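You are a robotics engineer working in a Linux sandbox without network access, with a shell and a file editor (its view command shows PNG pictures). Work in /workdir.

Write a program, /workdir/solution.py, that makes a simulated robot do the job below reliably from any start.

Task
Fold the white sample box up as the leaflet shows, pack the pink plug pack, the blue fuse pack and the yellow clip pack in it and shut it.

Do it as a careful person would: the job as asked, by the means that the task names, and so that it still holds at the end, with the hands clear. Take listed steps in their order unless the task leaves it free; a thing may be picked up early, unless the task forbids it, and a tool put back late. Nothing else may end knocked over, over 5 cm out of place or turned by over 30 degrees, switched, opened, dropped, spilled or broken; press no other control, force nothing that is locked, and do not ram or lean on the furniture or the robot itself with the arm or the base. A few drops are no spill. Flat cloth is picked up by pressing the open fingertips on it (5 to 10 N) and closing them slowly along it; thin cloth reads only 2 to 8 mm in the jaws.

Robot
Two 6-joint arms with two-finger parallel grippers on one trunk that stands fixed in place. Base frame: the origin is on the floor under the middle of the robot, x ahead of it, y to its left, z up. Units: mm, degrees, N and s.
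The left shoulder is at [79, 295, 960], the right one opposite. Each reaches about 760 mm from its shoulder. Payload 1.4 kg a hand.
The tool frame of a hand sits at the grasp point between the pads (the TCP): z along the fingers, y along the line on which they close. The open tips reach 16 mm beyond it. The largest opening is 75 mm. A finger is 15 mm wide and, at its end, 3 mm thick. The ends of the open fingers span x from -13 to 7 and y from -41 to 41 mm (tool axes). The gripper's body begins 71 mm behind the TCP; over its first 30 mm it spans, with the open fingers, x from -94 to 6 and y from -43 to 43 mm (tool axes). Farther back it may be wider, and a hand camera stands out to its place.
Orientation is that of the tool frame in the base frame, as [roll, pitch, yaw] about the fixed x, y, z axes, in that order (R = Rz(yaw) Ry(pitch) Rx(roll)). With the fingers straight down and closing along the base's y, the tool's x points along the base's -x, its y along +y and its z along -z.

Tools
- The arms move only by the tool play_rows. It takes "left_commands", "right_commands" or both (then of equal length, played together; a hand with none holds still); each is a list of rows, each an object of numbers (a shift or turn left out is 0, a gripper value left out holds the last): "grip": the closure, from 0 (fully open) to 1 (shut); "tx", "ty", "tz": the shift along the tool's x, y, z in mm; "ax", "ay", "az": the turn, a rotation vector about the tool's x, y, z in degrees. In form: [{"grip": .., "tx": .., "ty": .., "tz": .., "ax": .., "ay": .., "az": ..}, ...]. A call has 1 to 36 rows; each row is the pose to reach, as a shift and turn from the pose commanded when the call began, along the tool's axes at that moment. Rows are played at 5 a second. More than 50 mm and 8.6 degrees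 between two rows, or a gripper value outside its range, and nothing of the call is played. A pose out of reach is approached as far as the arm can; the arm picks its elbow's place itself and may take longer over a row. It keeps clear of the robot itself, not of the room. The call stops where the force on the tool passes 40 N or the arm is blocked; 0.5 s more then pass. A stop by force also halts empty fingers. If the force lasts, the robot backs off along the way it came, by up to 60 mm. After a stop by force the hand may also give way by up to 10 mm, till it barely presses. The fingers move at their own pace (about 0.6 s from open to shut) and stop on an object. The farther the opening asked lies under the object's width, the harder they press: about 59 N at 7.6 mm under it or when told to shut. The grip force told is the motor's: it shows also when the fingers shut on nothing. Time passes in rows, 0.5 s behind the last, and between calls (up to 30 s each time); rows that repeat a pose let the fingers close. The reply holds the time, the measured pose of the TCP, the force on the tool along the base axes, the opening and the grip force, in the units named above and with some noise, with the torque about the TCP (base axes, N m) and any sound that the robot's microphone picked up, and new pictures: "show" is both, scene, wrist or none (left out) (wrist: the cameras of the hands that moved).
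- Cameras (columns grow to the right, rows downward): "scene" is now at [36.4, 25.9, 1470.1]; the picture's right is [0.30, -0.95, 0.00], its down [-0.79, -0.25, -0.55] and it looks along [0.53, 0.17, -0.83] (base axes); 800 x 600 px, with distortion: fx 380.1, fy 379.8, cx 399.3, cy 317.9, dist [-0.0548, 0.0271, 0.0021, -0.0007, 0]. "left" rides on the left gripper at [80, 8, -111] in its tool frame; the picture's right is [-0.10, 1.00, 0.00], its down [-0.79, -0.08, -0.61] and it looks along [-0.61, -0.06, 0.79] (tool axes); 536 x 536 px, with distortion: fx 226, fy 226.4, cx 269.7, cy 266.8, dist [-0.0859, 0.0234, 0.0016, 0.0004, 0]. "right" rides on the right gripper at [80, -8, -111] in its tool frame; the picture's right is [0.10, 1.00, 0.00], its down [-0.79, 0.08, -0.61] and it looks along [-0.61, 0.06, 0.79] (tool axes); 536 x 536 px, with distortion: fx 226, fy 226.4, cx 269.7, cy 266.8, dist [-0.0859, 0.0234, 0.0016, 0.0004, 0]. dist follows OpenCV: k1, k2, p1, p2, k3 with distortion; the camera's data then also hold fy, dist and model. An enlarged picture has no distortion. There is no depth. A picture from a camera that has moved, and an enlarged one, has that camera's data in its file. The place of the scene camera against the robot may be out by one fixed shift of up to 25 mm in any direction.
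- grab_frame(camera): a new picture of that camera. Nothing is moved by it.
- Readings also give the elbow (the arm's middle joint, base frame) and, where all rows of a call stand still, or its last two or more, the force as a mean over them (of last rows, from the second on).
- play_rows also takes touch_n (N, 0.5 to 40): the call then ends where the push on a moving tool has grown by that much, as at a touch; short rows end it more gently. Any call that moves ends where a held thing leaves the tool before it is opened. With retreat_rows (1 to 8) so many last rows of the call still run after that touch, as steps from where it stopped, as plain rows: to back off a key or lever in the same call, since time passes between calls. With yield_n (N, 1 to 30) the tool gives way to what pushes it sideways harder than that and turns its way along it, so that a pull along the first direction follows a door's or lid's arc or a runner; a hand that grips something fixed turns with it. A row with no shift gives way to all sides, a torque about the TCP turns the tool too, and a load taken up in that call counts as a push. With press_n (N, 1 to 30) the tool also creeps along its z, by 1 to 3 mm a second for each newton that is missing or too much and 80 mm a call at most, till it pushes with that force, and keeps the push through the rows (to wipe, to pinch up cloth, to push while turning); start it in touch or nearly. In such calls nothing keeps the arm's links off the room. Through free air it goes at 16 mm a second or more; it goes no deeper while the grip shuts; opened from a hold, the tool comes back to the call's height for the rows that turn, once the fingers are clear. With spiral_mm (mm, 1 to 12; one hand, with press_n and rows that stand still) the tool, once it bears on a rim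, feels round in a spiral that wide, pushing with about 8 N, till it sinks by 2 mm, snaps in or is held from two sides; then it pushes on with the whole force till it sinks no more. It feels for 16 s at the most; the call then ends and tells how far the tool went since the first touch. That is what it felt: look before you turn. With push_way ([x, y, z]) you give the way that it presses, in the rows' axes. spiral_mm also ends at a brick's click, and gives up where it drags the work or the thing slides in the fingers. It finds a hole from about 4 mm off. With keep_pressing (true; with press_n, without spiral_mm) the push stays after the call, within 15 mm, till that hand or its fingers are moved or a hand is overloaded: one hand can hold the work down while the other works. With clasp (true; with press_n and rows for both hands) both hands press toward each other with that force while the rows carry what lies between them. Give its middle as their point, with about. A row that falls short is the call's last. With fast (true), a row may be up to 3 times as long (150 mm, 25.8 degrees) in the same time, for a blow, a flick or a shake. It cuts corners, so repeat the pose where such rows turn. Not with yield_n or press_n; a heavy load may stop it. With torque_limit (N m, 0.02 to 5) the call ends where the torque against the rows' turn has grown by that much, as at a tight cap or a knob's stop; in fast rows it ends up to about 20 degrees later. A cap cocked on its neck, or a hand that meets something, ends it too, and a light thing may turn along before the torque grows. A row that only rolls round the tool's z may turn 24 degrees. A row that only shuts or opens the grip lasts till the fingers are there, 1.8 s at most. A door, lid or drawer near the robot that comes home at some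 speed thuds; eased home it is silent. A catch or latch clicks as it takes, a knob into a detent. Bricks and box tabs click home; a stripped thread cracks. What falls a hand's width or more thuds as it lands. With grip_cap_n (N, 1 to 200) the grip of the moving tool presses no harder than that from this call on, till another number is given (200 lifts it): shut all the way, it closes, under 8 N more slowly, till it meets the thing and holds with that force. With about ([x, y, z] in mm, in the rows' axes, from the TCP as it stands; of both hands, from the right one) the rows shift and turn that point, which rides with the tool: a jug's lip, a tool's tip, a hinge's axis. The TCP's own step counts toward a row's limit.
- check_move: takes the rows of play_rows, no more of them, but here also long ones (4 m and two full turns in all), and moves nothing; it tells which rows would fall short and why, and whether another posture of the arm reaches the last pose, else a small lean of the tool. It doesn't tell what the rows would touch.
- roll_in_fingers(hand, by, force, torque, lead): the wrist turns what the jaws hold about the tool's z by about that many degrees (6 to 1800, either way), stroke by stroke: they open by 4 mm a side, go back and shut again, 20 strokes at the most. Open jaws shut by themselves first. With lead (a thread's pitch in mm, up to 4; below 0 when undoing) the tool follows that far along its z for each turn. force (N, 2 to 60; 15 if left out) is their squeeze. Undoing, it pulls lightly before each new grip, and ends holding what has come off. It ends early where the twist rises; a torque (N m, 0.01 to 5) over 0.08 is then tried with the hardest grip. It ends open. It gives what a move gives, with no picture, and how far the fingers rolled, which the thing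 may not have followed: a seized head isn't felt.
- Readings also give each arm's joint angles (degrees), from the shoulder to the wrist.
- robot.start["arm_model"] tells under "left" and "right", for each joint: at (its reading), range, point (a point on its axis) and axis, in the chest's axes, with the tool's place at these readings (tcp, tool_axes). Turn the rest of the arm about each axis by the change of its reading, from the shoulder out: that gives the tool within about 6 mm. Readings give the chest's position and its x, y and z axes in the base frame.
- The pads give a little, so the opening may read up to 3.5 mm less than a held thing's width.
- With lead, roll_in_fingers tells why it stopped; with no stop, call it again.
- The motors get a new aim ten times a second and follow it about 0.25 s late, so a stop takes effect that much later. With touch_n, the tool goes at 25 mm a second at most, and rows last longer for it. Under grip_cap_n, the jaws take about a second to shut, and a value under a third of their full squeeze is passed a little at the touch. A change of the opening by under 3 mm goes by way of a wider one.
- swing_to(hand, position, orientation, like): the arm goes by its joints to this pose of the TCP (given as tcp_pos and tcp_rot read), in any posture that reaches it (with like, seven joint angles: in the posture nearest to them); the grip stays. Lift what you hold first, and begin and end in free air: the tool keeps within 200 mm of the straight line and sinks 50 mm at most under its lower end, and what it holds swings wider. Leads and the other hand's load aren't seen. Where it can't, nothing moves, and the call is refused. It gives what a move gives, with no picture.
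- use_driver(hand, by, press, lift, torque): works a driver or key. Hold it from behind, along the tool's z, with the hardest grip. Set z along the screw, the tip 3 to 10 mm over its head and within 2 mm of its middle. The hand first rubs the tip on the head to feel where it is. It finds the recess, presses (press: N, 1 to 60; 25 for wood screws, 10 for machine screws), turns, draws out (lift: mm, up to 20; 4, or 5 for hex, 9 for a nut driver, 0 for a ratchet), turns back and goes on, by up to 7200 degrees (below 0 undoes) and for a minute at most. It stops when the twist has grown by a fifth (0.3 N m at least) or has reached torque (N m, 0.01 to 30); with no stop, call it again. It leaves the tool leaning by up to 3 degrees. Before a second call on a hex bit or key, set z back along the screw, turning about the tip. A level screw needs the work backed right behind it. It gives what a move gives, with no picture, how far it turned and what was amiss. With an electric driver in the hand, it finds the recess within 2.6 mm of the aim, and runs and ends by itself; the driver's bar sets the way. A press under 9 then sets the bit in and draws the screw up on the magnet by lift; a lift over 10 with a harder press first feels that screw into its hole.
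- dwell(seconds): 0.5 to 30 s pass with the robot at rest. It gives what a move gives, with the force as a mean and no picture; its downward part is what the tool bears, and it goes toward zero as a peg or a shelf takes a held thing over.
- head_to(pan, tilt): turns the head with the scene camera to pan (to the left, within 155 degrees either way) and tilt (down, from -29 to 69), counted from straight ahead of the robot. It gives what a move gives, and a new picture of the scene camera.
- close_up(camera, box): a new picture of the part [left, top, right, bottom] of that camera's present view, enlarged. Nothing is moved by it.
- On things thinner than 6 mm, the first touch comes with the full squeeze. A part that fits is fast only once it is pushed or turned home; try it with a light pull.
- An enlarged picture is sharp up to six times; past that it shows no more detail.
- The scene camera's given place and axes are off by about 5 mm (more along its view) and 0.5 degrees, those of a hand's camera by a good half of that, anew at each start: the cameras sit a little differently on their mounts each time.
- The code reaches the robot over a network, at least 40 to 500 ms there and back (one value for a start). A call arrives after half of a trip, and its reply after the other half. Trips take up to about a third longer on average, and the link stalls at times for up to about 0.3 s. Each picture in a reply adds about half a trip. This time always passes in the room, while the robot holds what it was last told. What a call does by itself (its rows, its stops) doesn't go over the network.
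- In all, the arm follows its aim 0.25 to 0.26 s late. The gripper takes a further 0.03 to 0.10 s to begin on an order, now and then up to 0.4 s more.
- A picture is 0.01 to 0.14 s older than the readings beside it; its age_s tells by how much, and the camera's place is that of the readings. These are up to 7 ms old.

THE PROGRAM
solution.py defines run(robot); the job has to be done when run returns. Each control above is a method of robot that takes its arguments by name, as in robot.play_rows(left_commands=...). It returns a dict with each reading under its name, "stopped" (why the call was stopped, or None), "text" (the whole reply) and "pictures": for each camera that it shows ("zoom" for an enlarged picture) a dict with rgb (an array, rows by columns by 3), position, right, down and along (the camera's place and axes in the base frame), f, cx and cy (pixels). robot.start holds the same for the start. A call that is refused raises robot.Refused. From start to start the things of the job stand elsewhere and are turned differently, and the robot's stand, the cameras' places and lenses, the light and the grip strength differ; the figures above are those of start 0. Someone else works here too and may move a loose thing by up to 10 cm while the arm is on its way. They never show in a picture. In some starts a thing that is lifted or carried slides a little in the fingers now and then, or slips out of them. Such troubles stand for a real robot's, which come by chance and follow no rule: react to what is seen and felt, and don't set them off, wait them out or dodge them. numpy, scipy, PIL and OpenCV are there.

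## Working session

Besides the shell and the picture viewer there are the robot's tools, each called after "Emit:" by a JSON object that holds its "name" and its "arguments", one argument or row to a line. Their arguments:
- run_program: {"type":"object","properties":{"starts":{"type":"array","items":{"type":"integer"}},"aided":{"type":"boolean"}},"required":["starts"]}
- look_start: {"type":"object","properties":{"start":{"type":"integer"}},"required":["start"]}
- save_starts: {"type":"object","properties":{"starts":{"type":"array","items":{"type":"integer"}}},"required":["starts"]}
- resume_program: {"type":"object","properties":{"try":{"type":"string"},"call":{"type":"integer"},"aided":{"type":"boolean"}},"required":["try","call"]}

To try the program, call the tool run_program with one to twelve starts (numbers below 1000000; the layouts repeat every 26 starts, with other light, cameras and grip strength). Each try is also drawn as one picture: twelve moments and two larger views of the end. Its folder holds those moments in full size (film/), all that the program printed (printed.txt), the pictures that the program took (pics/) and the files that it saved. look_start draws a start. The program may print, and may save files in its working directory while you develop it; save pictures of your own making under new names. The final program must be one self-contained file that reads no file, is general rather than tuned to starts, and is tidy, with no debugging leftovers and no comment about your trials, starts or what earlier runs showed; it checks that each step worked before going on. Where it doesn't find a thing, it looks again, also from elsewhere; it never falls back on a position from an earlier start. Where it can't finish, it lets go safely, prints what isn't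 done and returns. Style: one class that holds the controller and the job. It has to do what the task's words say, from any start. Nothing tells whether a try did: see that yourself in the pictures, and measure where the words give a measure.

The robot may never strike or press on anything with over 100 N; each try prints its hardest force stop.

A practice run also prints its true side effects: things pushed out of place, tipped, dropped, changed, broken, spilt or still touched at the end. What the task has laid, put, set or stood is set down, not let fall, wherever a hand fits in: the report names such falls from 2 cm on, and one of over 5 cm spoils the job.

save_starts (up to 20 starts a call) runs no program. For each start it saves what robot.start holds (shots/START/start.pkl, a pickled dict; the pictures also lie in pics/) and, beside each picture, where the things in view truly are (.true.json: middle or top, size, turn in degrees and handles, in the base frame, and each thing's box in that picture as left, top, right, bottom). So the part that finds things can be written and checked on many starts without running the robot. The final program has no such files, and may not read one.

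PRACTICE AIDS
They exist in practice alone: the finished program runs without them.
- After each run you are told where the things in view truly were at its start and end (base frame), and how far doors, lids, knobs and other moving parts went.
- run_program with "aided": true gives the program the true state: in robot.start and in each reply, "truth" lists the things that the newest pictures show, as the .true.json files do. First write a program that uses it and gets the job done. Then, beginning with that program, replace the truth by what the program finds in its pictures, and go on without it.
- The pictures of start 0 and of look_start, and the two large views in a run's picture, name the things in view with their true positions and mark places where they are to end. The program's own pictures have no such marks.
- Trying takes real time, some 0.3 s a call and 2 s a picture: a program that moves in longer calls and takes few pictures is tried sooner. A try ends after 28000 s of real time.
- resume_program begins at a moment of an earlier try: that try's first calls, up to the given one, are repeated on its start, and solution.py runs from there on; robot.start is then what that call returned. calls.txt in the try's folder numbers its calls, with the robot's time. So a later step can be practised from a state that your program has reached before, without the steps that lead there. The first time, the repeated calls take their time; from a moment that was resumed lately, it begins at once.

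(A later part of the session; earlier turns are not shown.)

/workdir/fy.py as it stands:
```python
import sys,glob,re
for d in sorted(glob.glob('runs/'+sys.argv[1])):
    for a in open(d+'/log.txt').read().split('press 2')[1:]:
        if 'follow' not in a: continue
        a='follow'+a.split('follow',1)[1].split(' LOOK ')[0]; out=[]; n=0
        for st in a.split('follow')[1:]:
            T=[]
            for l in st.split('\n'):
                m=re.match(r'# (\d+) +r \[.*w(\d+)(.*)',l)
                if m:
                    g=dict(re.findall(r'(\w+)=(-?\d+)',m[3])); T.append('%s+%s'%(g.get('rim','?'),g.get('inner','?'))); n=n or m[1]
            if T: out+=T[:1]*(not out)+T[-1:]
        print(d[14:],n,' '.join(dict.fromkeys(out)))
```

```bash
cd /workdir && cat src/10_arm.py && cat ed.py && cat b && cat exp/f1.py && cat po.py
```

```text
    # ---------------------------------------------------------------- the arms

    def read_pose(self, hand):
        roll, pitch, yaw = self.reading[hand + "_tcp_rot"]
        return pose(self.reading[hand + "_tcp_pos"], turn("z", yaw) @ turn("y", pitch) @ turn("x", roll))

    def forward(self, hand, joints):
        """The tool's pose in the base frame at these joint angles."""
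        q = np.radians(joints)
        upper, fore, wrist = q[..., 1], q[..., 1] + q[..., 2] - np.radians(ELBOW_BEND), q[..., 1:4].sum(-1)
        out = SHOULDER_OUT + UPPER_ARM * np.sin(upper) + FOREARM * np.sin(fore) + WRIST_LINK * np.sin(wrist)
        up = UPPER_ARM * np.cos(upper) + FOREARM * np.cos(fore) + WRIST_LINK * np.cos(wrist)
        rotation = (turn("z", joints[..., 0]) @ turn("y", np.degrees(wrist)) @ turn("x", joints[..., 4])
                    @ turn("z", joints[..., 5]))
        centre = self.shoulder[hand] + np.stack([out * np.cos(q[..., 0]), out * np.sin(q[..., 0]), up], -1)
        return pose(centre + rotation @ WRIST_TO_TCP, rotation)

    def inverse(self, hand, poses):
        """The joint angles for poses in the base frame; out of reach, the elbow leaves its range."""
        x, z = poses[..., :3, 0], poses[..., :3, 2]
        centre = poses[..., :3, 3] - poses[..., :3, :3] @ WRIST_TO_TCP - self.shoulder[hand]
        swing = np.arctan2(centre[..., 1], centre[..., 0])
        radial = np.stack([np.cos(swing), np.sin(swing), 0 * swing], -1)
        across = np.cross([0, 0, 1], radial)
        wrist = np.arctan2((z * radial).sum(-1), z[..., 2]) % (2 * np.pi)
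        lean = -np.arcsin(np.clip((z * across).sum(-1), -1, 1))
        unrolled = unit(np.cross(across, z))
        roll = np.arctan2((np.cross(unrolled, x) * z).sum(-1), (unrolled * x).sum(-1))
        out = (centre * radial).sum(-1) - SHOULDER_OUT - WRIST_LINK * np.sin(wrist)
        up = centre[..., 2] - WRIST_LINK * np.cos(wrist)
        stretch = (out ** 2 + up ** 2 - UPPER_ARM ** 2 - FOREARM ** 2) / (2 * UPPER_ARM * FOREARM)
        bend = np.arccos(np.clip(stretch, -1, 1)) - np.arccosh(np.maximum(stretch, 1))
        upper = np.arctan2(out, up) - np.arctan2(FOREARM * np.sin(bend), UPPER_ARM + FOREARM * np.cos(bend))
        elbow = bend + np.radians(ELBOW_BEND)
        return np.degrees(np.stack([swing, upper, elbow, wrist - upper - elbow, lean, roll], -1))

    def true_pose(self, hand, read):
        """Where the tool truly is in the table frame when the motors read this pose."""
        return self.arm_base[hand] @ self.forward(hand, self.inverse(hand, read) + self.joint_error[hand])

    def joints_for(self, hand, poses):
        return self.inverse(hand, inv(self.arm_base[hand]) @ poses) - self.joint_error[hand]

    @staticmethod
    def within_range(joints, margin):
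        """The nearest joint angles that the arm can take; an overstretched arm is drawn in along itself."""
        joints = joints + np.maximum(JOINT_LOW[2] + margin - joints[..., 2:3], 0) * [0, -0.49, 1, -0.51, 0, 0]
        return np.clip(joints, JOINT_LOW + margin, JOINT_HIGH - margin)

    def where(self, hand):
        return self.true_pose(hand, self.read_pose(hand))

    def aim(self, hand):
        return self.arm_base[hand] @ self.forward(hand, self.aimed[hand] + self.joint_error[hand])

    def force(self, hand):
        """The force on the tool along the box's axes."""
        force = self.reading.get(hand + "_mean force") or self.reading[hand + "_wrist_force"]
        return (self.table @ self.box)[:3, :3].T @ force

    def pushing(self, hand, tools, forces, point_in_tool=(0, 0, TIP), most=MOST_GIVE):
        """The poses to ask for so that the soft arm stays at poses and pushes with forces, both in the box frame."""
        frame = inv(self.box) @ self.arm_base[hand]
        joints = self.inverse(hand, inv(frame) @ tools)
        nudged = frame @ self.forward(hand, joints[..., None, :] + np.vstack([np.zeros(6), np.eye(6)]) * 0.01)
        tips = nudged[..., :3, 3] + (nudged[..., :3, :3] * np.asarray(point_in_tool)[..., None, None, :]).sum(-1)
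        levers = (tips[..., 1:, :] - tips[..., :1, :]) / 1000 / np.radians(0.01)
        turns = (levers * np.asarray(forces, float)[..., None, :]).sum(-1) / JOINT_STIFFNESS
        give = 950 * norm((levers * turns[..., None]).sum(-2), axis=-1, keepdims=True)
        return frame @ self.forward(hand, joints + np.degrees(turns) / np.maximum(give / most, 1))

    @staticmethod
    def spread(start, poses, step, angle=7.0):
        """Poses along straight lines through the given ones, at most a row apart."""
        rows = []
        for goal in poses:
            whole = to_step(inv(start) @ goal)
            count = max(1, int(np.ceil(max(norm(whole[:3]) / step, norm(whole[3:]) / angle) - 0.05)))
            rows += list(start @ from_step(np.outer(np.arange(1, count + 1) / count, whole)))
            start = goal
        return rows

    def rows_for(self, hand, tools, step, openings):
        """The motor poses and grips of the rows that lead through poses in the box frame.

        The motors are asked for a little more than the aim, against sag and friction; the last aim and lead are
        returned too.
        """
        rows, grips, last, aimed, lead = [self.command[hand]], [], self.aim(hand), self.aimed[hand], self.lead[hand]
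        for tool, width in zip(self.box @ np.array(tools), np.broadcast_to(openings, len(tools))):
            for joints in self.within_range(self.joints_for(hand, np.array(self.spread(last, [tool], step))), 0.5):
                parts = 1 + int(abs(joints - aimed)[2] / np.interp(joints[2], (40, 80), ELBOW_STEPS))
                for change in [(joints - aimed) / parts] * parts:
                    aimed = aimed + change
                    lead = lead + (JOINT_LAG * np.sign(change) - self.sag[hand] - lead) * (1 - np.exp(-abs(change)))
                    rows += self.spread(rows[-1], [self.forward(hand, aimed + lead)], 47.0, 8.1)
            grips, last = grips + [1 - float(width) / FULL_OPENING] * (len(rows) - 1 - len(grips)), tool
        return rows[1:], grips, aimed, lead

    def move(self, hand, tools, step=30.0, opening=None, rest=0, **options):
        """Lead a hand through poses in the box frame, with one opening or one for each; False if it was stopped."""
        rows, grips, aimed, lead = self.rows_for(hand, list(tools) or [inv(self.box) @ self.aim(hand)], step,
                                                 self.opening[hand] if opening is None else opening)
        rows, grips = np.array(rows + rows[-1:] * rest), grips + grips[-1:] * rest
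        self.opening[hand] = (1 - grips[-1]) * FULL_OPENING
        for first in range(0, len(rows), MOST_ROWS):
            steps = to_step(inv(self.command[hand]) @ rows[first:first + MOST_ROWS]).tolist()
            commands = [dict(zip(("tx", "ty", "tz", "ax", "ay", "az"), s), grip=g) for s, g in zip(steps, grips[first:])]
            self.reading = self.robot.play_rows(**{hand + "_commands": commands}, **options)
            self.clicks += self.reading["text"].count("click")
            self.command[hand], self.aimed[hand], self.lead[hand] = rows[first:first + MOST_ROWS][-1], aimed, lead
            for halted in HANDS if self.reading["stopped"] else [hand] * (hand + " hand out of reach" in self.reading["text"]):
                self.commanded(halted, self.read_pose(halted))
                self.unsure.add(halted)
            if self.reading["stopped"]:
                return False
        return True

    def push(self, hand, *course, **options):
        """Move a hand, and break the attempt off if it is stopped."""
        if not self.move(hand, *course, **options):
            raise Astray("the %s hand was stopped" % hand)

    def wait(self, seconds):
        self.reading = self.robot.dwell(seconds=seconds)

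    def commanded(self, hand, command):
        self.command[hand], self.lead[hand] = command, -self.sag[hand]
        self.aimed[hand] = self.inverse(hand, command) + self.sag[hand]

    def swing(self, hand, goal):
        """Go by the joints to a pose in the base frame; False if the arm finds no way."""
        angles = Rotation.from_matrix(goal[:3, :3]).as_euler("xyz", degrees=True)
        try:
            self.reading = self.robot.swing_to(hand=hand, position=goal[:3, 3].tolist(), orientation=angles.tolist())
        except self.robot.Refused:
            return False
        self.commanded(hand, self.read_pose(hand) if self.reading["stopped"] else goal)
        self.unsure.discard(hand)
        return True

    def regain(self, hand):
        """After a stop it isn't known which pose the rows count from; set it anew, a little higher."""
        for _ in range(3):
            joints = self.within_range(self.inverse(hand, pose([0, 0, 10]) @ self.read_pose(hand)), 3)
            if self.swing(hand, self.forward(hand, joints)):
                return
            self.move(hand, [pose([0, 0, 30]) @ inv(self.box) @ self.where(hand)])

    def tip(self, hand):
        """Where the middle between a hand's fingertips is in the box frame."""
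        return apply(inv(self.box) @ self.where(hand), (0, 0, TIP))

    def settle(self, hand, within):
        """In free air, learn how the arm sags, and make up for what the fingertips are still off their aim."""
        for attempt in range(5):
            short = np.clip(self.aimed[hand] - self.inverse(hand, self.read_pose(hand)), -1, 1)
            off = norm(apply(inv(self.box) @ self.aim(hand), (0, 0, TIP)) - self.tip(hand))
            self.sag[hand] = self.sag[hand] - 0.25 * short * (attempt == 0 and hand not in self.unsure)
            if off < within:
                return
            if off > 20 or hand in self.unsure:
                raise Astray("the %s hand did not get to its place" % hand)
            self.lead[hand] = self.lead[hand] + 0.8 * short
            self.move(hand, [])
def sub(p,*pairs):
    import glob
    p=glob.glob('/workdir/src/%s*.py'%p)[0] if len(p)==2 else p
    s=open(p).read()
    for a,b in pairs:
        assert s.count(a)==1,(p,a,s.count(a)); s=s.replace(a,b)
    open(p,'w').write(s)
def cut(p,a,b,new):
    import glob
    p=glob.glob('/workdir/src/%s*.py'%p)[0] if len(p)==2 else p
    s=open(p).read(); assert s.count(a)==1,(a,s.count(a)); i=s.index(a); k=s.index(b,i+1) if b else len(s)
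    open(p,'w').write(s[:i]+new+s[k:])
#!/bin/sh
# ./b eN [run call] [grep]
cd /workdir; rm -rf /tmp/dry/*
if [ -n "$2" ] && [ "$2" != - ]; then
 d=$(ls -d runs/$2_*); f=/tmp/state.pkl; python3 -c "
import pickle
g=open('$d/states.pkl','rb'); r=None
try:
    while True:
        k,s=pickle.load(g)
        if k==$3: r=s
except EOFError: open('$f','wb').write(r)
" || exit 1
 python3 build.py exp/$1.py $f
else python3 build.py exp/$1.py; fi && python3 dry.py $4
def run(robot):
    try: Dev(robot).run()
    except Exception:
        import traceback; t=traceback.format_exc(); open('crash.txt','w').write(t); print('CRASH',t[-200:])
import sys,glob,re,numpy as np
for d in sorted(glob.glob('runs/'+sys.argv[1])):
    L=open(d+'/log.txt').read()
    if 'press 2' not in L: continue
    tilt=float(re.findall(r'way front.* (-?\d+)\n',L.split('press 2')[0])[-1])
    a=[a for a in L.split('press 2')[1:] if 'follow' in a][0]; out=[]; E=[]
    for st in a.split('follow right')[2:]:
        row=np.array(st.split(']')[0].strip(' [').split(),float)
        if row[2]!=-22 or row[3]!=float(sys.argv[2]): break
        m=re.search(r'# (\d+) +r \[ *(\S+) +(\S+) +(\S+) *\] F \[ *(\S+) +(\S+) +(\S+) *\] w(\d+)(.*)',st); g=dict(re.findall(r'(\w+)=(-?\d+)',m[9]))
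        if 'rim' not in g or 'inner' not in g: continue
        r,i=float(g['rim']),float(g['inner']); h=row[3]/2
        o=-61.5-float(m[3])-h*.927-2.8; u=float(m[4])+h*.375+1.1-6.5*np.sin(np.radians(abs(tilt)))-44.6
        th=np.radians(r+i); p=np.array([o,u])-6.7*np.array([-np.sin(np.radians(r)),np.cos(np.radians(r))])
        s=p@[-np.sin(th),np.cos(th)]; n=p@[np.cos(th),np.sin(th)]-1.5
        out.append('%.0fN@%.0f:%.0f+%.0f s%.0f n%.0f'%(np.hypot(*row[4:6]),np.degrees(np.arctan2(row[5],row[4])),r,i,s,n))
    print(d[14:],'t%d'%tilt,' | '.join(out[:1]+out[-4:]))
```

```bash
cd /workdir && cp -r src src_ctx15 && python3 po.py '077_*' 29; python3 fy.py '077_*'; ./tf 077_start83 0 400 | sed -n 1,60p
```

```text
30 t32 4N@18:9+28 s18 n-2 | 5N@46:16+42 s18 n-2 | 7N@55:22+45 s18 n-3 | 8N@64:37+45 s18 n-2 | 9N@73:73+48 s22 n-0
60 t8 4N@23:10+24 s19 n-3 | 7N@49:22+35 s20 n-4 | 8N@57:32+36 s20 n-2 | 9N@64:48+36 s19 n-1 | 9N@73:73+35 s19 n-1
78 t8 4N@19:8+22 s20 n-2 | 7N@39:15+32 s20 n-3 | 8N@47:23+35 s21 n-3 | 9N@57:42+35 s20 n-3 | 9N@73:73+35 s19 n-2
79 t28 4N@22:27+4 s17 n-3 | 5N@49:42+9 s17 n-4 | 7N@59:59+10 s18 n-3 | 7N@72:70+11 s17 n-3 | 8N@73:73+15 s17 n-3
80 t8 4N@22:7+28 s19 n-4 | 5N@44:12+38 s21 n-4 | 7N@52:16+45 s21 n-4 | 8N@61:28+47 s21 n-3 | 9N@70:65+46 s20 n0
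81 t28 4N@22:15+14 s18 n-3 | 5N@41:23+20 s19 n-4 | 7N@49:34+21 s19 n-4 | 8N@61:58+21 s20 n-3 | 8N@73:71+24 s19 n-1
83 t32 4N@25:6+33 s20 n-3 | 5N@47:12+48 s21 n-3 | 5N@59:14+53 s21 n-2 | 7N@63:16+61 s21 n-3 | 8N@72:16+102 s24 n3
84 t24 4N@23:24+5 s17 n-4 | 5N@47:34+9 s18 n-5 | 7N@54:44+11 s18 n-5 | 8N@65:56+11 s18 n-4 | 9N@73:69+14 s18 n-4
85 t8 4N@22:11+18 s18 n-2 | 7N@38:18+26 s19 n-3 | 8N@45:26+28 s19 n-3 | 9N@53:44+28 s19 n-2 | 9N@70:69+28 s18 n-1
87 t24 4N@21:28+6 s19 n-5 | 4N@46:34+8 s20 n-5 | 5N@53:40+11 s20 n-5 | 7N@62:65+11 s20 n-4 | 7N@72:71+15 s20 n-3
89 t32 4N@23:8+32 s21 n-0 | 5N@46:14+48 s21 n-1 | 7N@56:16+53 s20 n-1 | 8N@61:27+58 s20 n-0 | 8N@73:47+62 s19 n-0
90 t32 4N@22:9+29 s19 n-2 | 5N@49:16+42 s20 n-3 | 7N@58:21+46 s20 n-4 | 8N@66:46+48 s20 n-2 | 8N@73:68+47 s24 n-2
30 289 4+22 6+24 9+28 12+35 16+42 22+45 37+45 73+48 90+67 70+109 81+99 81+98
60 280 4+16 6+18 10+24 13+28 16+33 22+35 32+36 48+36 73+35 97+59 78+101 81+100 81+98 82+97
78 305 2+15 6+19 8+22 12+27 15+32 23+35 42+35 73+35 74+35 96+60 70+108 82+99 81+98
79 343 18+1 21+2 27+4 33+6 42+9 59+10 70+11 73+15 76+17 96+60 70+105 80+100 80+98 81+98
80 343 3+21 5+25 7+28 10+32 12+38 16+45 28+47 65+46 71+46 96+55
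80 409 56+28 71+40 97+61 70+109 80+100 80+99 88+92
81 278 8+9 10+10 15+14 18+16 23+20 34+21 58+21 71+24 74+24 93+61 81+98 84+96 84+95 85+94
83 266 1+25 4+31 6+33 8+39 12+48 14+53 16+61 16+102 14+128 20+126 41+120 60+119 32+75
83 368 32+75 43+101 48+116 45+114 60+119
83 458 32+75 42+101 46+117 44+114 61+119
83 554 32+75 43+101 46+116 60+120
83 642 32+75 43+100 48+117 45+115 60+120
83 734 32+75 43+102 48+116 44+116 61+119
83 815 32+75 42+109 46+118 44+114 61+119
83 913 32+75 43+100 46+116 47+114 60+120 33+76
84 386 16+3 20+4 24+5 30+7 34+9 44+11 56+11 69+14 73+14 96+61 77+102 83+97 83+96
85 381 5+13 7+14 11+18 14+22 18+26 26+28 44+28 69+28 72+29 97+55 78+100 80+100 80+99 88+91
87 308 16+2 18+2 28+6 34+8 40+11 65+11 71+15 75+17 94+59 70+108 74+106 76+103
89 308 3+25 6+31 8+32 11+40 14+48 16+53 27+58 47+62 65+61 78+76 67+96 80+101 79+100
90 292 4+21 5+24 9+29 12+36 16+42 21+46 46+48 68+47 69+48 96+60 70+108 81+100 80+99 81+98
began 143 table [431.2 180.8 748.2 11.9] | 5 pack pink (array([-91.4, -223.2, 58.2]), array([62, 36, 19]))
5 pack blue (array([-29.6, -317.5, -13.2]), array([50, 30, 18])) | 5 pack yell (array([18.1, -255.7, 59.3]), array([55, 40, 19]))
17 cal left 5 1 [0.2 0 0.1 -1.2 1.8 -2.1] res [0.5 0.7 0.6 0.2 0.4 0.6] sag | 19 cal left 6 1 [0.2 -0 0.5 -1.5 1.8 -2.2] res [0.8 0.9 0.7 0.3 0.6 0.5] sag
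22 cal left 7 1 [0.2 -0 0.7 -1.6 1.9 -2.2] res [0.7 0.9 0.8 0.4 0.5 0.6] sag | 24 LOOK t65/83/10 0.92 [-0.9 0 0 ] 
35 cal right 5 1 [0.1 0 0.1 0.4 0.5 -2.5] res [0.5 0.8 0.7 1.1 0.6 0.4] sag | 37 cal right 6 1 [0.1 -0 0.1 0.5 0.4 -2.4] res [0.6 0.7 0.7 1.1 0.7 0.4] sag
40 cal right 7 2 [0.1 -0 0.1 0.5 0.4 -2.4] res [0.6 0.7 0.7 1 0.6 0.4] sag [ | 42 LOOK t110/136/14 0.92 [-0.9 0 0 ] 
 pinch near side 30 ('left', array([-71.5, 0 ]), (1, 0)) inset 27 | 51 LOOK t132/168/17 0.89 0.84 c0.58 [-0.6 0 0 ] S24/25 
 pinch near side 30 ('left', array([-71.5, 0 ]), (1, 0)) inset 30 | 60 LOOK t156/197/21 0.9 0.87 c0.48 [-0.3 0 0 ] S58/63 
 pinch near side 30 ('left', array([-71.5, 0 ]), (1, 0)) inset 46 | 73 LOOK t193/242/24 0.9 0.88 c0.45 [-1.1 0 0 ] S74/76 
 pinch far side 30 ('left', array([71.5, 0 ]), (-1, 0)) inset 27 | 86 LOOK t219/281/28 0.86 0.72 c0.56 [-1.7 0 0 ] 26 
 pinch far side 30 ('left', array([71.5, 0 ]), (-1, 0)) inset 31 | 97 LOOK t246/318/33 0.82 0.74 c0.57 [-1.9 0.3 -0.1] 64 
 pinch far side 30 ('left', array([71.5, 0 ]), (-1, 0)) inset 49 | 113 LOOK t286/362/38 0.83 0.78 c0.60 [-2.5 0.3 -0.1] 80 
128 LOOK t342/425/45 0.86 0.78 c0.56 [-2.2 0.5 -0.1] 71 FBE=96/97 | 141 LOOK t395/485/53 0.92 0.88 c0.51 [-2.2 0.8 0 ] S65/67 NBE=93/93 
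156 LOOK t447/547/61 0.82 0.77 c0.53 [-2.2 0.8 0 ] 74 85 | 174 LOOK t498/601/68 0.91 0.83 c0.40 [-2.5 0.8 0 ] S68/69 E93 
 press 1 | 185 LOOK t529/629/72 0.82 0.78 c0.51 [-2.5 1.1 -0.1] 80 
 press 1 | 194 LOOK t558/658/75 0.91 0.92 c0.39 [-3.4 1.1 -0.1] S75/77 
 pinch rim 30 ('left', array([0 , -104.6]), (1, 15)) inset 24 | 205 LOOK t588/693/80 0.87 0.76 c0.56 [-3.3 3.8 -0.1] r5 
 pinch rim 30 ('left', array([0 , -104.6]), (1, 15)) inset 24 | 216 LOOK t620/728/85 0.87 0.75 c0.43 [-2.8 5.9 0.1] r12 
 == r [101 0 -45 0 0 2] | 222 r [5 -165.1 12.3][-1 -0 0] w0 f0 r1 i24 E84 84 S76 80 
224 r [2.3 -166.3 2.4][-3 -1 6] w0 f0 r1 i24 E84 84 S76 80 | == r [64 61.7 -35 0 0 0 ]
226 r [3.5 -163.2 5.5][-1 0 -1] w0 f0 r1 i24 E84 84 S76 80 | 228 r [7.7 -161.8 8.5][-1 -1 -0] w0 f0 r1 i24 E83 84 S76 80 
230 r [8.5 -162.7 8.6][1 1 0] w0 f0 r1 i24 E83 84 S76 80 | 232 r [5.3 -162.3 6.8][-1 0 1] w0 f0 r1 i24 E83 84 S76 80 
234 r [4.9 -142.5 7.7][-2 -1 1] w0 f0 r1 i24 E83 84 S76 80 | 236 r [9.2 -124 28.8][-0 -3 -1] w0 f9 r7 i40 E83 84 S76 80 
238 r [8.1 -120 39.6][-1 -2 -1] w0 f18 r7 i38 E83 84 S76 80 | 240 r [6.8 -113.2 52.1][-0 -2 -3] w0 f28 r7 i38 E83 84 S76 80 
242 r [6.3 -98.5 62 ][1 -1 -2] w0 f41 r9 i42 E83 84 S76 80 | 244 r [6.5 -75.7 73.3][-3 -3 1] w0 f62 r9 i41 E83 84 S76 80 
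246 r [5 -56 71.2][-1 -3 2] w0 f80 r8 i40 E87 87 S76 79 | 248 r [6.4 -86.2 67.1][1 -0 -0] w0 f62 r4 i29 E84 84 S76 79 
250 r [6.3 -127.3 63.2][-2 0 0] w0 f41 r1 i25 E84 84 S76 79 | 258 LOOK t678/799/91 0.82 0.71 c0.41 [-3 5.9 0.1] f42 r11 
 press 2 | 260 l [-2.1 26.8 64 ][0 1 1] w74 f41 r1 i25 E84 84 S76 79 
263 l [-4.1 25.7 34.9][3 2 16] w54 f40 r1 i25 E88 87 S92 91 | == r [-1 65 -24 29 2.5 0.5]
266 r [7.6 -111 53.7][-2 -1 0] w0 f40 r1 i25 E88 86 S92 90 | 268 r [8 -96.7 60.5][-2 -2 1] w10 f57 r2 i26 E89 87 S92 90 
270 r [7.6 -85.6 64.2][-1 -3 -0] w20 f71 r3 i27 E89 88 S92 90 | 272 r [4.3 -68.2 66.4][-1 -2 1] w29 f86 r4 i30 E89 89 S92 90 
274 r [5.3 -69.3 66.1][-2 -2 1] w29 f86 r4 i30 E90 89 S92 90 | 276 r [5.9 -68.6 66.2][1 1 2] w29 f87 r4 i31 E90 89 S92 90 
278 r [6.2 -70.8 64 ][2 0 1] w29 f86 r4 i31 E90 89 S92 90 | == r [-4.5 63.2 -22 29 3.6 1.7]
280 r [4.3 -63.4 63.3][-3 -4 1] w29 f90 r6 i33 E90 90 S92 90 | == r [-9.5 60.5 -22 29 3.1 2.6]
282 r [4.2 -60.4 61.3][-0 -2 3] w29 f90 r8 i39 E90 90 S92 90 | == r [-11.6 58.8 -22 29 3.6 3.9]
284 r [3.9 -56.8 57.2][1 -2 6] w29 f91 r12 i48 E90 90 S92 90 | == r [-14.4 55.6 -22 29 2.7 4.5]
286 r [3.9 -56.3 55.4][-0 -2 5] w29 f91 r14 i53 E90 90 S92 90 | == r [-15.1 54.4 -22 29 3 5.9]
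288 r [3.6 -55.1 51.4][-3 -3 7] w29 f91 r16 i61 E90 90 S92 90 | == r [-16.6 51.5 -22 29 2.5 7.5]
290 r [0.3 -52.4 40.8][-1 0 5] w29 f85 r16 i102 E90 89 S92 90 | == r [-21.3 48.9 -20 29 1.5 7.5]
292 r [-5.7 -54.9 25.1][-0 0 3] w29 f88 r14 i128 E90 89 S92 90 | == r [-24.7 6 0 28.2 1 4 ]
297 r [-8.4 -50.4 29 ][0 -2 0] w24 f89 r10 i131 E90 90 S88 88 | 298  3 (right hand): the held thing left the tool; the commanded pose is now
299 r [-8 -51.3 28.5][-2 -1 -1] w26 f90 r10 i135 E90 90 S88 88 | 301 l [2.1 13.9 3.1][1 -0 18] w0 f89 r10 i130 E90 90 S88 88 
303 r [-7.6 -51.9 22.2][2 1 5] w24 f90 r13 i133 E90 90 S87 87 | 304  3 (right hand): the held thing left the tool; the commanded pose is now
305 r [-6.5 -52.4 18.5][-0 0 1] w23 f90 r21 i131 E90 90 S88 88 | 307 l [2.4 15 2.9][3 -1 19] w0 f90 r21 i132 E90 90 S88 88 
309 r [-7.4 -57.9 15.3][0 2 5] w22 f90 r23 i131 E90 90 S88 88 | 311 r [-9 -57 6.6][-1 1 5] w23 f90 r28 i130 E90 90 S89 89 
313 r [-8.2 -53.2 4.9][-3 -1 7] w29 f89 r20 i126 E90 90 S88 88 | 315 r [-7.6 -53 5.3][-6 -3 7] w29 f90 r20 i126 E90 90 S87 87 
317 r [-7.2 -53.3 5.3][-6 -2 6] w29 f90 r20 i126 E90 90 S87 87 | 319 r [-7.2 -53.2 5.5][-6 -3 5] w29 f90 r20 i126 E90 90 S87 87 
321 r [-7.2 -53.1 5.8][-6 -3 6] w29 f90 r20 i126 E90 90 S87 87 | == r [-13 22 0 18 0 0]
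323 r [-5.7 -55.8 7.1][1 3 1] w20 f91 r34 i127 E90 90 S87 87 | 325 r [-5.9 -61.4 7.2][-1 0 1] w8 f91 r58 i122 E90 90 S88 88 
327 r [-2.4 -58.1 11 ][-1 1 0] w16 f90 r48 i121 E90 90 S87 87 | 329 r [1.6 -57.7 18 ][-2 -1 1] w18 f90 r44 i120 E90 90 S87 87 
331 r [2.8 -57.6 21.2][-4 -3 -2] w18 f90 r42 i120 E90 90 S87 87 | 333 r [3.7 -57.8 23.3][-2 -0 -1] w18 f90 r41 i120 E90 90 S87 87 
 == r [-3 7 0 0 0 25] | 335 r [3.3 -60.2 23.2][1 1 0] w10 f91 r55 i122 E90 90 S87 87 
337 r [0.8 -62.2 13.7][-0 0 14] w9 f91 r60 i119 E90 90 S88 88 | 339 r [1.7 -62 8.6][-2 -1 14] w9 f91 r60 i119 E90 90 S88 88 
341 r [2 -61.7 6.3][-2 -1 14] w9 f91 r60 i119 E90 90 S88 88 | == r [-41 64 0 55 0 0]
343 r [1.9 -61.8 6 ][1 2 15] w8 f91 r60 i119 E90 90 S88 88 | 345 r [5.1 -61.5 10 ][-6 -3 -1] w8 f91 r60 i119 E90 90 S88 88 
347 r [7.2 -56.7 12.6][-1 0 -0] w32 f88 r46 i108 E89 89 S87 87 | 349 r [8.2 -52.6 68.4][-4 -4 -0] w54 f52 r32 i75 E83 84 S77 83 
360 LOOK t835/1008/123 0.59 0.61 0.73 c0.44 [-3.6 3.9 0 ] f52 r54 | press 2
362 l [-4.4 27.8 63.8][0 0 1] w75 f52 r32 i75 E83 84 S77 80 | 365 l [-5.4 24.8 35.3][2 2 20] w53 f51 r32 i75 E89 87 S92 90 
 == r [-18.3 41.3 -14 22 3.5 6 ] | 368 r [7.2 -117.3 29.1][1 -0 -0] w20 f51 r32 i75 E89 87 S92 90 
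370 r [6.4 -95.4 37.3][-0 -1 -0] w20 f55 r32 i75 E89 88 S92 90 | 372 r [6.1 -80.1 43.9][-1 -1 0] w20 f74 r32 i75 E89 89 S92 90 
```

```bash
cd /workdir && cat src/60_packs.py
```

```text
    # ---------------------------------------------------------------- the packs

    def patches(self, picture, mixes):
        """The outlines of the patches of a colour in a picture, drawn more and less strictly."""
        strength = (cv2.GaussianBlur(self.balanced(picture), (0, 0), 1.0) @ np.transpose(mixes)).min(2)
        for least in (0.07, 0.11, 0.18, 0.28):
            mask = cv2.morphologyEx((strength > least).astype(np.uint8), cv2.MORPH_CLOSE, np.ones((3, 3)))
            mask = cv2.morphologyEx(mask, cv2.MORPH_OPEN, np.ones((5, 5)))
            labels = cv2.connectedComponents(mask)[1]
            mask *= np.isin(labels, labels[strength > 0.22])
            yield from (cv2.convexHull(o)[:, 0] for o in cv2.findContours(mask, cv2.RETR_EXTERNAL, cv2.CHAIN_APPROX_SIMPLE)[0])

    def fit_pack(self, view, outline, size):
        """By how much a pack of some size misses an outline at best, and its place then.

        The pack's lower part may lie in deep shade, and it may reach on behind a wall of the box.
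        """
        def at_height(pixels, z):
            rays = np.c_[pixels - (picture["cx"], picture["cy"]), np.full(len(pixels), picture["f"])] @ camera[:3, :3].T
            return camera[:3, 3] + rays * (z - camera[2, 3]) / rays[:, 2:]

        picture, camera = view
        ways = turn("z", np.arange(0, 360, 10))[:, :2, 0].T
        middle = at_height((outline.min(0) + outline.max(0))[None] / 2, size[2] / 2)[0]
        height = size[2] / 2 + CARD * (outside(PANELS["floor"][3], apply(inv(self.box), middle)) < 0)
        scale = (middle - camera[:3, 3]) @ camera[:3, 2] / picture["f"]
        if not 600 < cv2.contourArea(outline) * scale * abs(scale) < 5000:
            return np.inf, None
        beyond = at_height(outline[(outline @ ways).argmax(0)] + 3 * ways.T / scale, height + size[2] / 2)
        eye, *beyond = apply(inv(self.box), [camera[:3, 3], *beyond])
        walled = self.shade(eye, beyond, {n: self.panel_pose(n) for n in PANELS}, 1.0) != BACKGROUND
        if walled.mean() > 0.8:
            return np.inf, None

        def misfit(guess):
            x, y, yaw, hidden = guess
            corners = np.maximum(CORNERS * size / 2, (-99, -99, min(abs(hidden), size[2]) - size[2] / 2))
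            pixels = self.project(picture, camera, corners @ turn("z", yaw).T + (x, y, height))
            excess = ((pixels @ ways).max(0) - (outline @ ways).max(0)) * scale
            return np.r_[np.where(walled & (excess > 0), 0.05, 1) * excess, 0.3 * hidden]

        fit = min((least_squares(misfit, [*middle[:2], yaw, 2], max_nfev=25) for yaw in (10, 70, 130)), key=lambda f: f.cost)
        return np.sqrt((fit.fun ** 2).mean()) + walled.mean(), pose([*fit.x[:2], height], turn("z", fit.x[2]))

    def spot_pack(self, view, name, within=np.inf, most_miss=2.4):
        """Find a pack in a view, lying flat or on edge within some way of its last place; False if it isn't there."""
        (length, width, depth), mixes = PACKS[name]
        last, fits = self.packs.get(name, [pose()])[0], []
        for outline in self.patches(view[0], mixes):
            for doubt, size in ((0, (length, width, depth)), (0.7, (length, depth, width))):
                miss, place = self.fit_pack(view, outline, np.array(size))
                doubt += miss < np.inf and 0.02 * max(-place[1, 3] - CROWDED_BEYOND - 15, 0)
                doubt += miss < np.inf and name in self.packs and 0.02 * max(outside(self.ground, place[:3, 3]) - 40, 0)
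                if miss + doubt < most_miss and norm((place - last)[:2, 3]) < within:
                    around = pose(rotation=turn("z", 180 * (place[:3, 0] @ last[:3, 0] < 0)))
                    fits.append((miss + doubt, place @ around, np.array(size)))
        if fits:
            self.packs[name] = min(fits, key=lambda f: f[0])[1:]
        return bool(fits)

    def find_packs(self, names):
        """Look for some packs where they were last or before the box, then all around it, then from elsewhere."""
        around = [(x, y, 0) for x in (-230, 230) for y in (-450, 260)]
        likely = np.vstack([apply(self.packs[n][0], CORNERS * (50, 50, 10)) if n in self.packs else
                            [(x, y, 0) for x in (-200, 200) for y in (-380, -120)] for n in names])
        for most_miss in (2.4, 4.5):
            for points, camera in ((likely, "scene"), (around, "scene"), (likely, "left"), (around, "left")):
                if names:
                    view = self.enlarge(points, camera)
                    names = [n for n in names if not self.spot_pack(view, n, most_miss=most_miss)]
            names = [n for n in names if n not in self.set_down]
        if names:
            raise Stuck("the %s was not found" % names[0])

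    def stowed(self, name):
        place, size = self.packs[name]
        return outside(STOWAGE, apply(inv(self.box) @ place, CORNERS * size / 2)).max() < 0

    def grasp_room(self, hand, name, tools, width):
        """How much room a hand has around a pack, at some poses and over them."""
        bulk = self.bulk(hand, tools, width + 12)
        others = self.pack_gap(bulk[0], [n for n in PACKS if n != name]) - bulk[1]
        _, y, z = np.moveaxis(apply(self.box, bulk[0]), -1, 0)
        crowd = np.max([y + CROWDED_BEYOND, z - CROWD_HEIGHT, 48 - norm(bulk[0][..., :2] - tools[:, None, :2, 3], axis=-1)], 0)
        return np.min([self.hand_room(hand, tools, width), self.hand_room(hand, pose([0, 0, 55]) @ tools, width),
                       (crowd - bulk[1]).min(-1) + 4, 2 * others.min(-1) + 4, 2 * self.card_gap(bulk, self.raised())], 0)

    def plan_carry(self, name, start, goals):
        """The best way to bring a pack from a place to one of some others: its merit, hand, grasp, width and goal."""
        size = self.packs[name][1]
        spin, lean, tilt = (a.ravel() for a in np.meshgrid((0, 180, 90, 270), range(-24, 43, 6), (0, -7, 7)))
        rotations, widths = turn("z", spin) @ turn("x", tilt) @ turn("y", -lean) @ DOWN, np.where(spin % 180, size[0], size[1])
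        lowest = (rotations[:, 2] @ [(7, -6), (0, 0), (7, 7)]).min(1)
        grasps = placed(np.outer(4 - size[2] / 2 - lowest + 0.4 * abs(tilt), (0, 0, 1)), rotations, (-2, 0, TIP - 7))
        costs = 0.08 * abs(lean) + 0.5 * abs(tilt) + 0.3 * (widths - size[1])
        plans, goals = [], np.concatenate([goals, goals @ pose(rotation=turn("z", 180))])
        for hand in HANDS:
            picks = self.grasp_room(hand, name, start @ grasps, size[1])
            picks[spin % 180 > 0] = self.grasp_room(hand, name, start @ grasps[spin % 180 > 0], size[0])
            for k in np.argsort(costs - np.minimum(picks, 14)):
                if not plans or min(picks[k], 14) - costs[k] > plans[-1][0]:
                    merits = np.minimum(self.grasp_room(hand, name, goals @ grasps[k], widths[k]), min(picks[k], 14)) - costs[k]
                    if not plans or merits.max() > plans[-1][0]:
                        plans.append((merits.max(), hand, grasps[k], widths[k], goals[merits.argmax()]))
        return plans[-1]

    def berth(self, name, mirror):
        x, y, yaw = BERTHS[name]
        return pose([x * mirror[0], y * mirror[1], CARD + self.packs[name][1][2] / 2], turn("z", yaw))[None]

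    def stowing_trouble(self, mirror):
        """How hard it would be to bring the packs to their berths, mirrored so."""
        packs, trouble = dict(self.packs), 0
        for name in PACKS:
            merit, *_, goal = self.plan_carry(name, inv(self.box) @ packs[name][0], self.berth(name, mirror))
            self.packs[name], trouble = (self.box @ goal, packs[name][1]), trouble + np.exp(-merit / 6)
        self.packs = packs
        return trouble

    def plan_stow(self, name, mirror):
        """The way to carry a pack to its berth or, if no hand can, to a free spot before the box."""
        (place, size), berth = self.packs[name], self.berth(name, mirror)
        start, others = inv(self.box) @ place, [n for n in PACKS if n != name]
        plans = [self.plan_carry(name, start, berth)]
        for x, y, yaw in product((-70, 0, 70), (-125, -160), range(0, 180, 30)) if plans[0][0] < -7 else ():
            spot = pose([x, y, size[2] / 2], turn("z", yaw))
            if outside(self.ground, apply(self.box, spot[:3, 3])) < -15 and self.pack_gap(spot[:3, 3], others) > 42:
                merit, *plan = self.plan_carry(name, start, spot[None])
                plans.append((min(merit, self.plan_carry(name, spot, berth)[0]) - 3, *plan))
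        return max(plans, key=lambda p: p[0])[1:]

    def take_pack(self, name, hand, grasp, width):
        """Look at a pack from close by, and grip it."""
        def tool(back):
            return inv(self.box) @ self.packs[name][0] @ grasp @ pose([0, 0, -back])

        size = self.packs[name][1]
        self.travel(hand, tool(55), FULL_OPENING, 4)
        if not (self.spot_pack(self.hand_view(hand), name, 20) or self.setbacks) or any(size != self.packs[name][1]):
            raise Astray("the %s is not where it was" % name)
        inside = outside(PANELS["floor"][3], tool(0)[:3, 3]) < 0
        self.push(hand, [tool(55), tool(24)], 15.0, min(width + (11 if inside else 18), FULL_OPENING))
        self.settle(hand, 1.5)
        self.set_down.discard(name)
        self.push(hand, [tool(0)], 8.0)
        self.push(hand, [], opening=0, rest=5, grip_cap_n=25)
        if not -6 < self.reading[hand + "_gripper_width"] - width < 4:
            raise Astray("the %s was missed" % name)

    @staticmethod
    def lifted(places):
        """Places of a pack as it is carried: low over the table, and just over the box's walls."""
        heights = np.interp(outside(PANELS["floor"][3], places[..., :3, 3]), (55, 85), (56, 28))
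        return pose(np.multiply.outer(heights, (0, 0, 1))) @ places

    def convey(self, hand, grasp, start, goal):
        """Carry a pack from one place to above another, turning it the way that the wrist allows."""
        shares, yaw = np.linspace(0, 1, 13), to_step(inv(start) @ goal)[5]
        middles = start[:3, 3] + np.outer(shares, (goal - start)[:3, 3])
        ways = [self.lifted(pose(middles, turn("z", shares * a) @ start[:3, :3])) @ grasp
                for a in (yaw, yaw - np.copysign(360, yaw))]
        self.push(hand, max(ways, key=lambda w: self.reach_room(hand, w).min()), 20.0)

    def put_down(self, hand, grasp, width, goal):
        """Lower a pack till it bears, and let go of it."""
        for place in (self.lifted(goal), pose([0, 0, 24]) @ goal):
            self.push(hand, [place @ grasp], 12.0)
            self.settle(hand, 2)
        self.push(hand, [pose([0, 0, 6]) @ goal @ grasp, self.pushing(hand, goal @ grasp, [0, 0, -2])], 7.0)
        if self.reading[hand + "_gripper_width"] < width - 8:
            raise Astray("a pack has slipped out of the hand")
        tool = inv(self.box) @ self.where(hand)
        self.push(hand, [tool], rest=1)
        self.push(hand, [tool] * 4 + [pose([0, 0, 55]) @ tool], 14.0, min(width + 9, FULL_OPENING))

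    def carry(self, name, hand, grasp, width, goal):
        """Bring a pack to a goal; if the box isn't where it was by then, bring it back."""
        self.take_pack(name, hand, grasp, width)
        start = inv(self.box) @ self.packs[name][0]
        try:
            self.convey(hand, grasp, start, goal)
            shift, score = self.fit_box(self.hand_view(hand), 6, spans=(4, 3, 2, 1.5))
            if score < 0.35 and not self.setbacks:
                self.convey(hand, grasp, goal, start)
                goal = start
            elif score > 0.5 and apart(goal, shift @ goal) > 4:
                self.box = self.box @ shift
            self.put_down(hand, grasp, width, goal)
        except (Astray, self.robot.Refused):
            if self.reading[hand + "_gripper_width"] > self.opening[hand] + 8:
                self.move(hand, [pose([0, 0, 4 - self.tip(hand)[2]]) @ inv(self.box) @ self.where(hand)], 8.0)
            raise
        self.packs[name] = self.box @ goal, self.packs[name][1]
        self.set_down.add(name)

    def stow(self, name, mirror):
        def done():
            self.find_packs([n for n in PACKS if n == name or not self.stowed(n)])
            return name in self.set_down and self.stowed(name)

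        self.repeat(lambda: self.carry(name, *self.plan_stow(name, mirror)), [], done, 6, None)
        if not self.stowed(name):
            raise Stuck("the %s could not be packed" % name)

    def pack_box(self):
        self.make_room("lid")
        self.find_packs(list(PACKS))
        mirror = min(product((1, -1), repeat=2), key=self.stowing_trouble)
        for name in PACKS:
            self.stow(name, mirror)
```

```bash
cd /workdir && ls runs | tail -40 | tr '\n' ' '; grep -n 'wing' runs/077_start85/log.txt | head -60 | cut -c1-260
```

```text
074_start6 074_start7 074_start8 074_start9 075_start26 075_start27 075_start28 075_start29 075_start30 075_start31 075_start32 075_start33 075_start34 075_start35 075_start37 075_start38 076_start52 076_start53 076_start54 076_start55 076_start56 076_start57 076_start58 076_start59 076_start60 076_start61 076_start62 076_start64 077_start30 077_start60 077_start78 077_start79 077_start80 077_start81 077_start83 077_start84 077_start85 077_start87 077_start89 077_start90 1:1 swing_to 1.8 [([1.5, 0.8, 1.2], 75.0), ([0.0, -0.1, 0.1], 75.0)] [] 
2:2 swing_to 3.1 [([1.2, 0.9, 1.2], 75.0), ([0.7, -0.4, 0.7], 75.0)] [] 
64:49 swing_to 105.9 [([-0.3, -0.6, -0.7], 71.6), ([-0.2, 0.1, 0.2], 75.0)] [] 
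80:60 swing_to 130.8 [([0.3, -0.5, -0.7], 71.8), ([0.6, 0.2, 0.6], 75.0)] [] 
96:71 swing_to 156.3 [([-0.2, -0.5, -0.6], 71.6), ([0.0, -0.6, -0.2], 75.0)] [] 
112:82 swing_to 182.2 [([0.5, 0.5, 0.1], 71.6), ([0.4, -0.2, -0.4], 75.0)] [] 
129:94 swing_to 208.0 [([-0.1, -0.8, -0.3], 74.0), ([0.9, 0.5, 0.4], 75.0)] [] 
170:124 swing_to 287.8 [([-0.3, -1.0, -0.6], 75.0), ([-0.8, -0.7, -1.6], 75.0)] [] 
407:310 swing_to 816.2 [([-0.2, 0.2, 0.1], 0.0), ([-0.9, -2.4, -0.3], 56.2)] [] 
417:317 swing_to 827.1 [([-1.1, -2.0, -1.6], 0.0), ([1.3, -0.7, 1.4], 75.0)] [] 
654:467 swing_to 1009.7 [([0.5, -0.4, 19.7], 0.0), ([-0.3, -0.4, -1.2], 0.0)] [] 
657:470 swing_to 1017.7 [([0.1, -0.6, -1.0], 0.0), ([0.2, -0.6, 0.6], 0.0)] [] 
666:#   pinch near wing 26 ('left', array([-67., 171.]), (1, 0)) inset 35
679:#   pinch near wing 26 ('left', array([-67., 171.]), (1, 0)) inset 36
692:#   pinch near wing 22 ('left', array([-67., 171.]), (1, 0)) inset 41
707:#   pinch far wing 30 ('left', array([ 67., 171.]), (-1, 0)) inset 35
721:#   pinch far wing 30 ('left', array([ 67., 171.]), (-1, 0)) inset 35
735:#   pinch far wing 30 ('left', array([ 67., 171.]), (-1, 0)) inset 35
748:#   pinch far wing 30 ('left', array([ 67., 171.]), (-1, 0)) inset 39
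```

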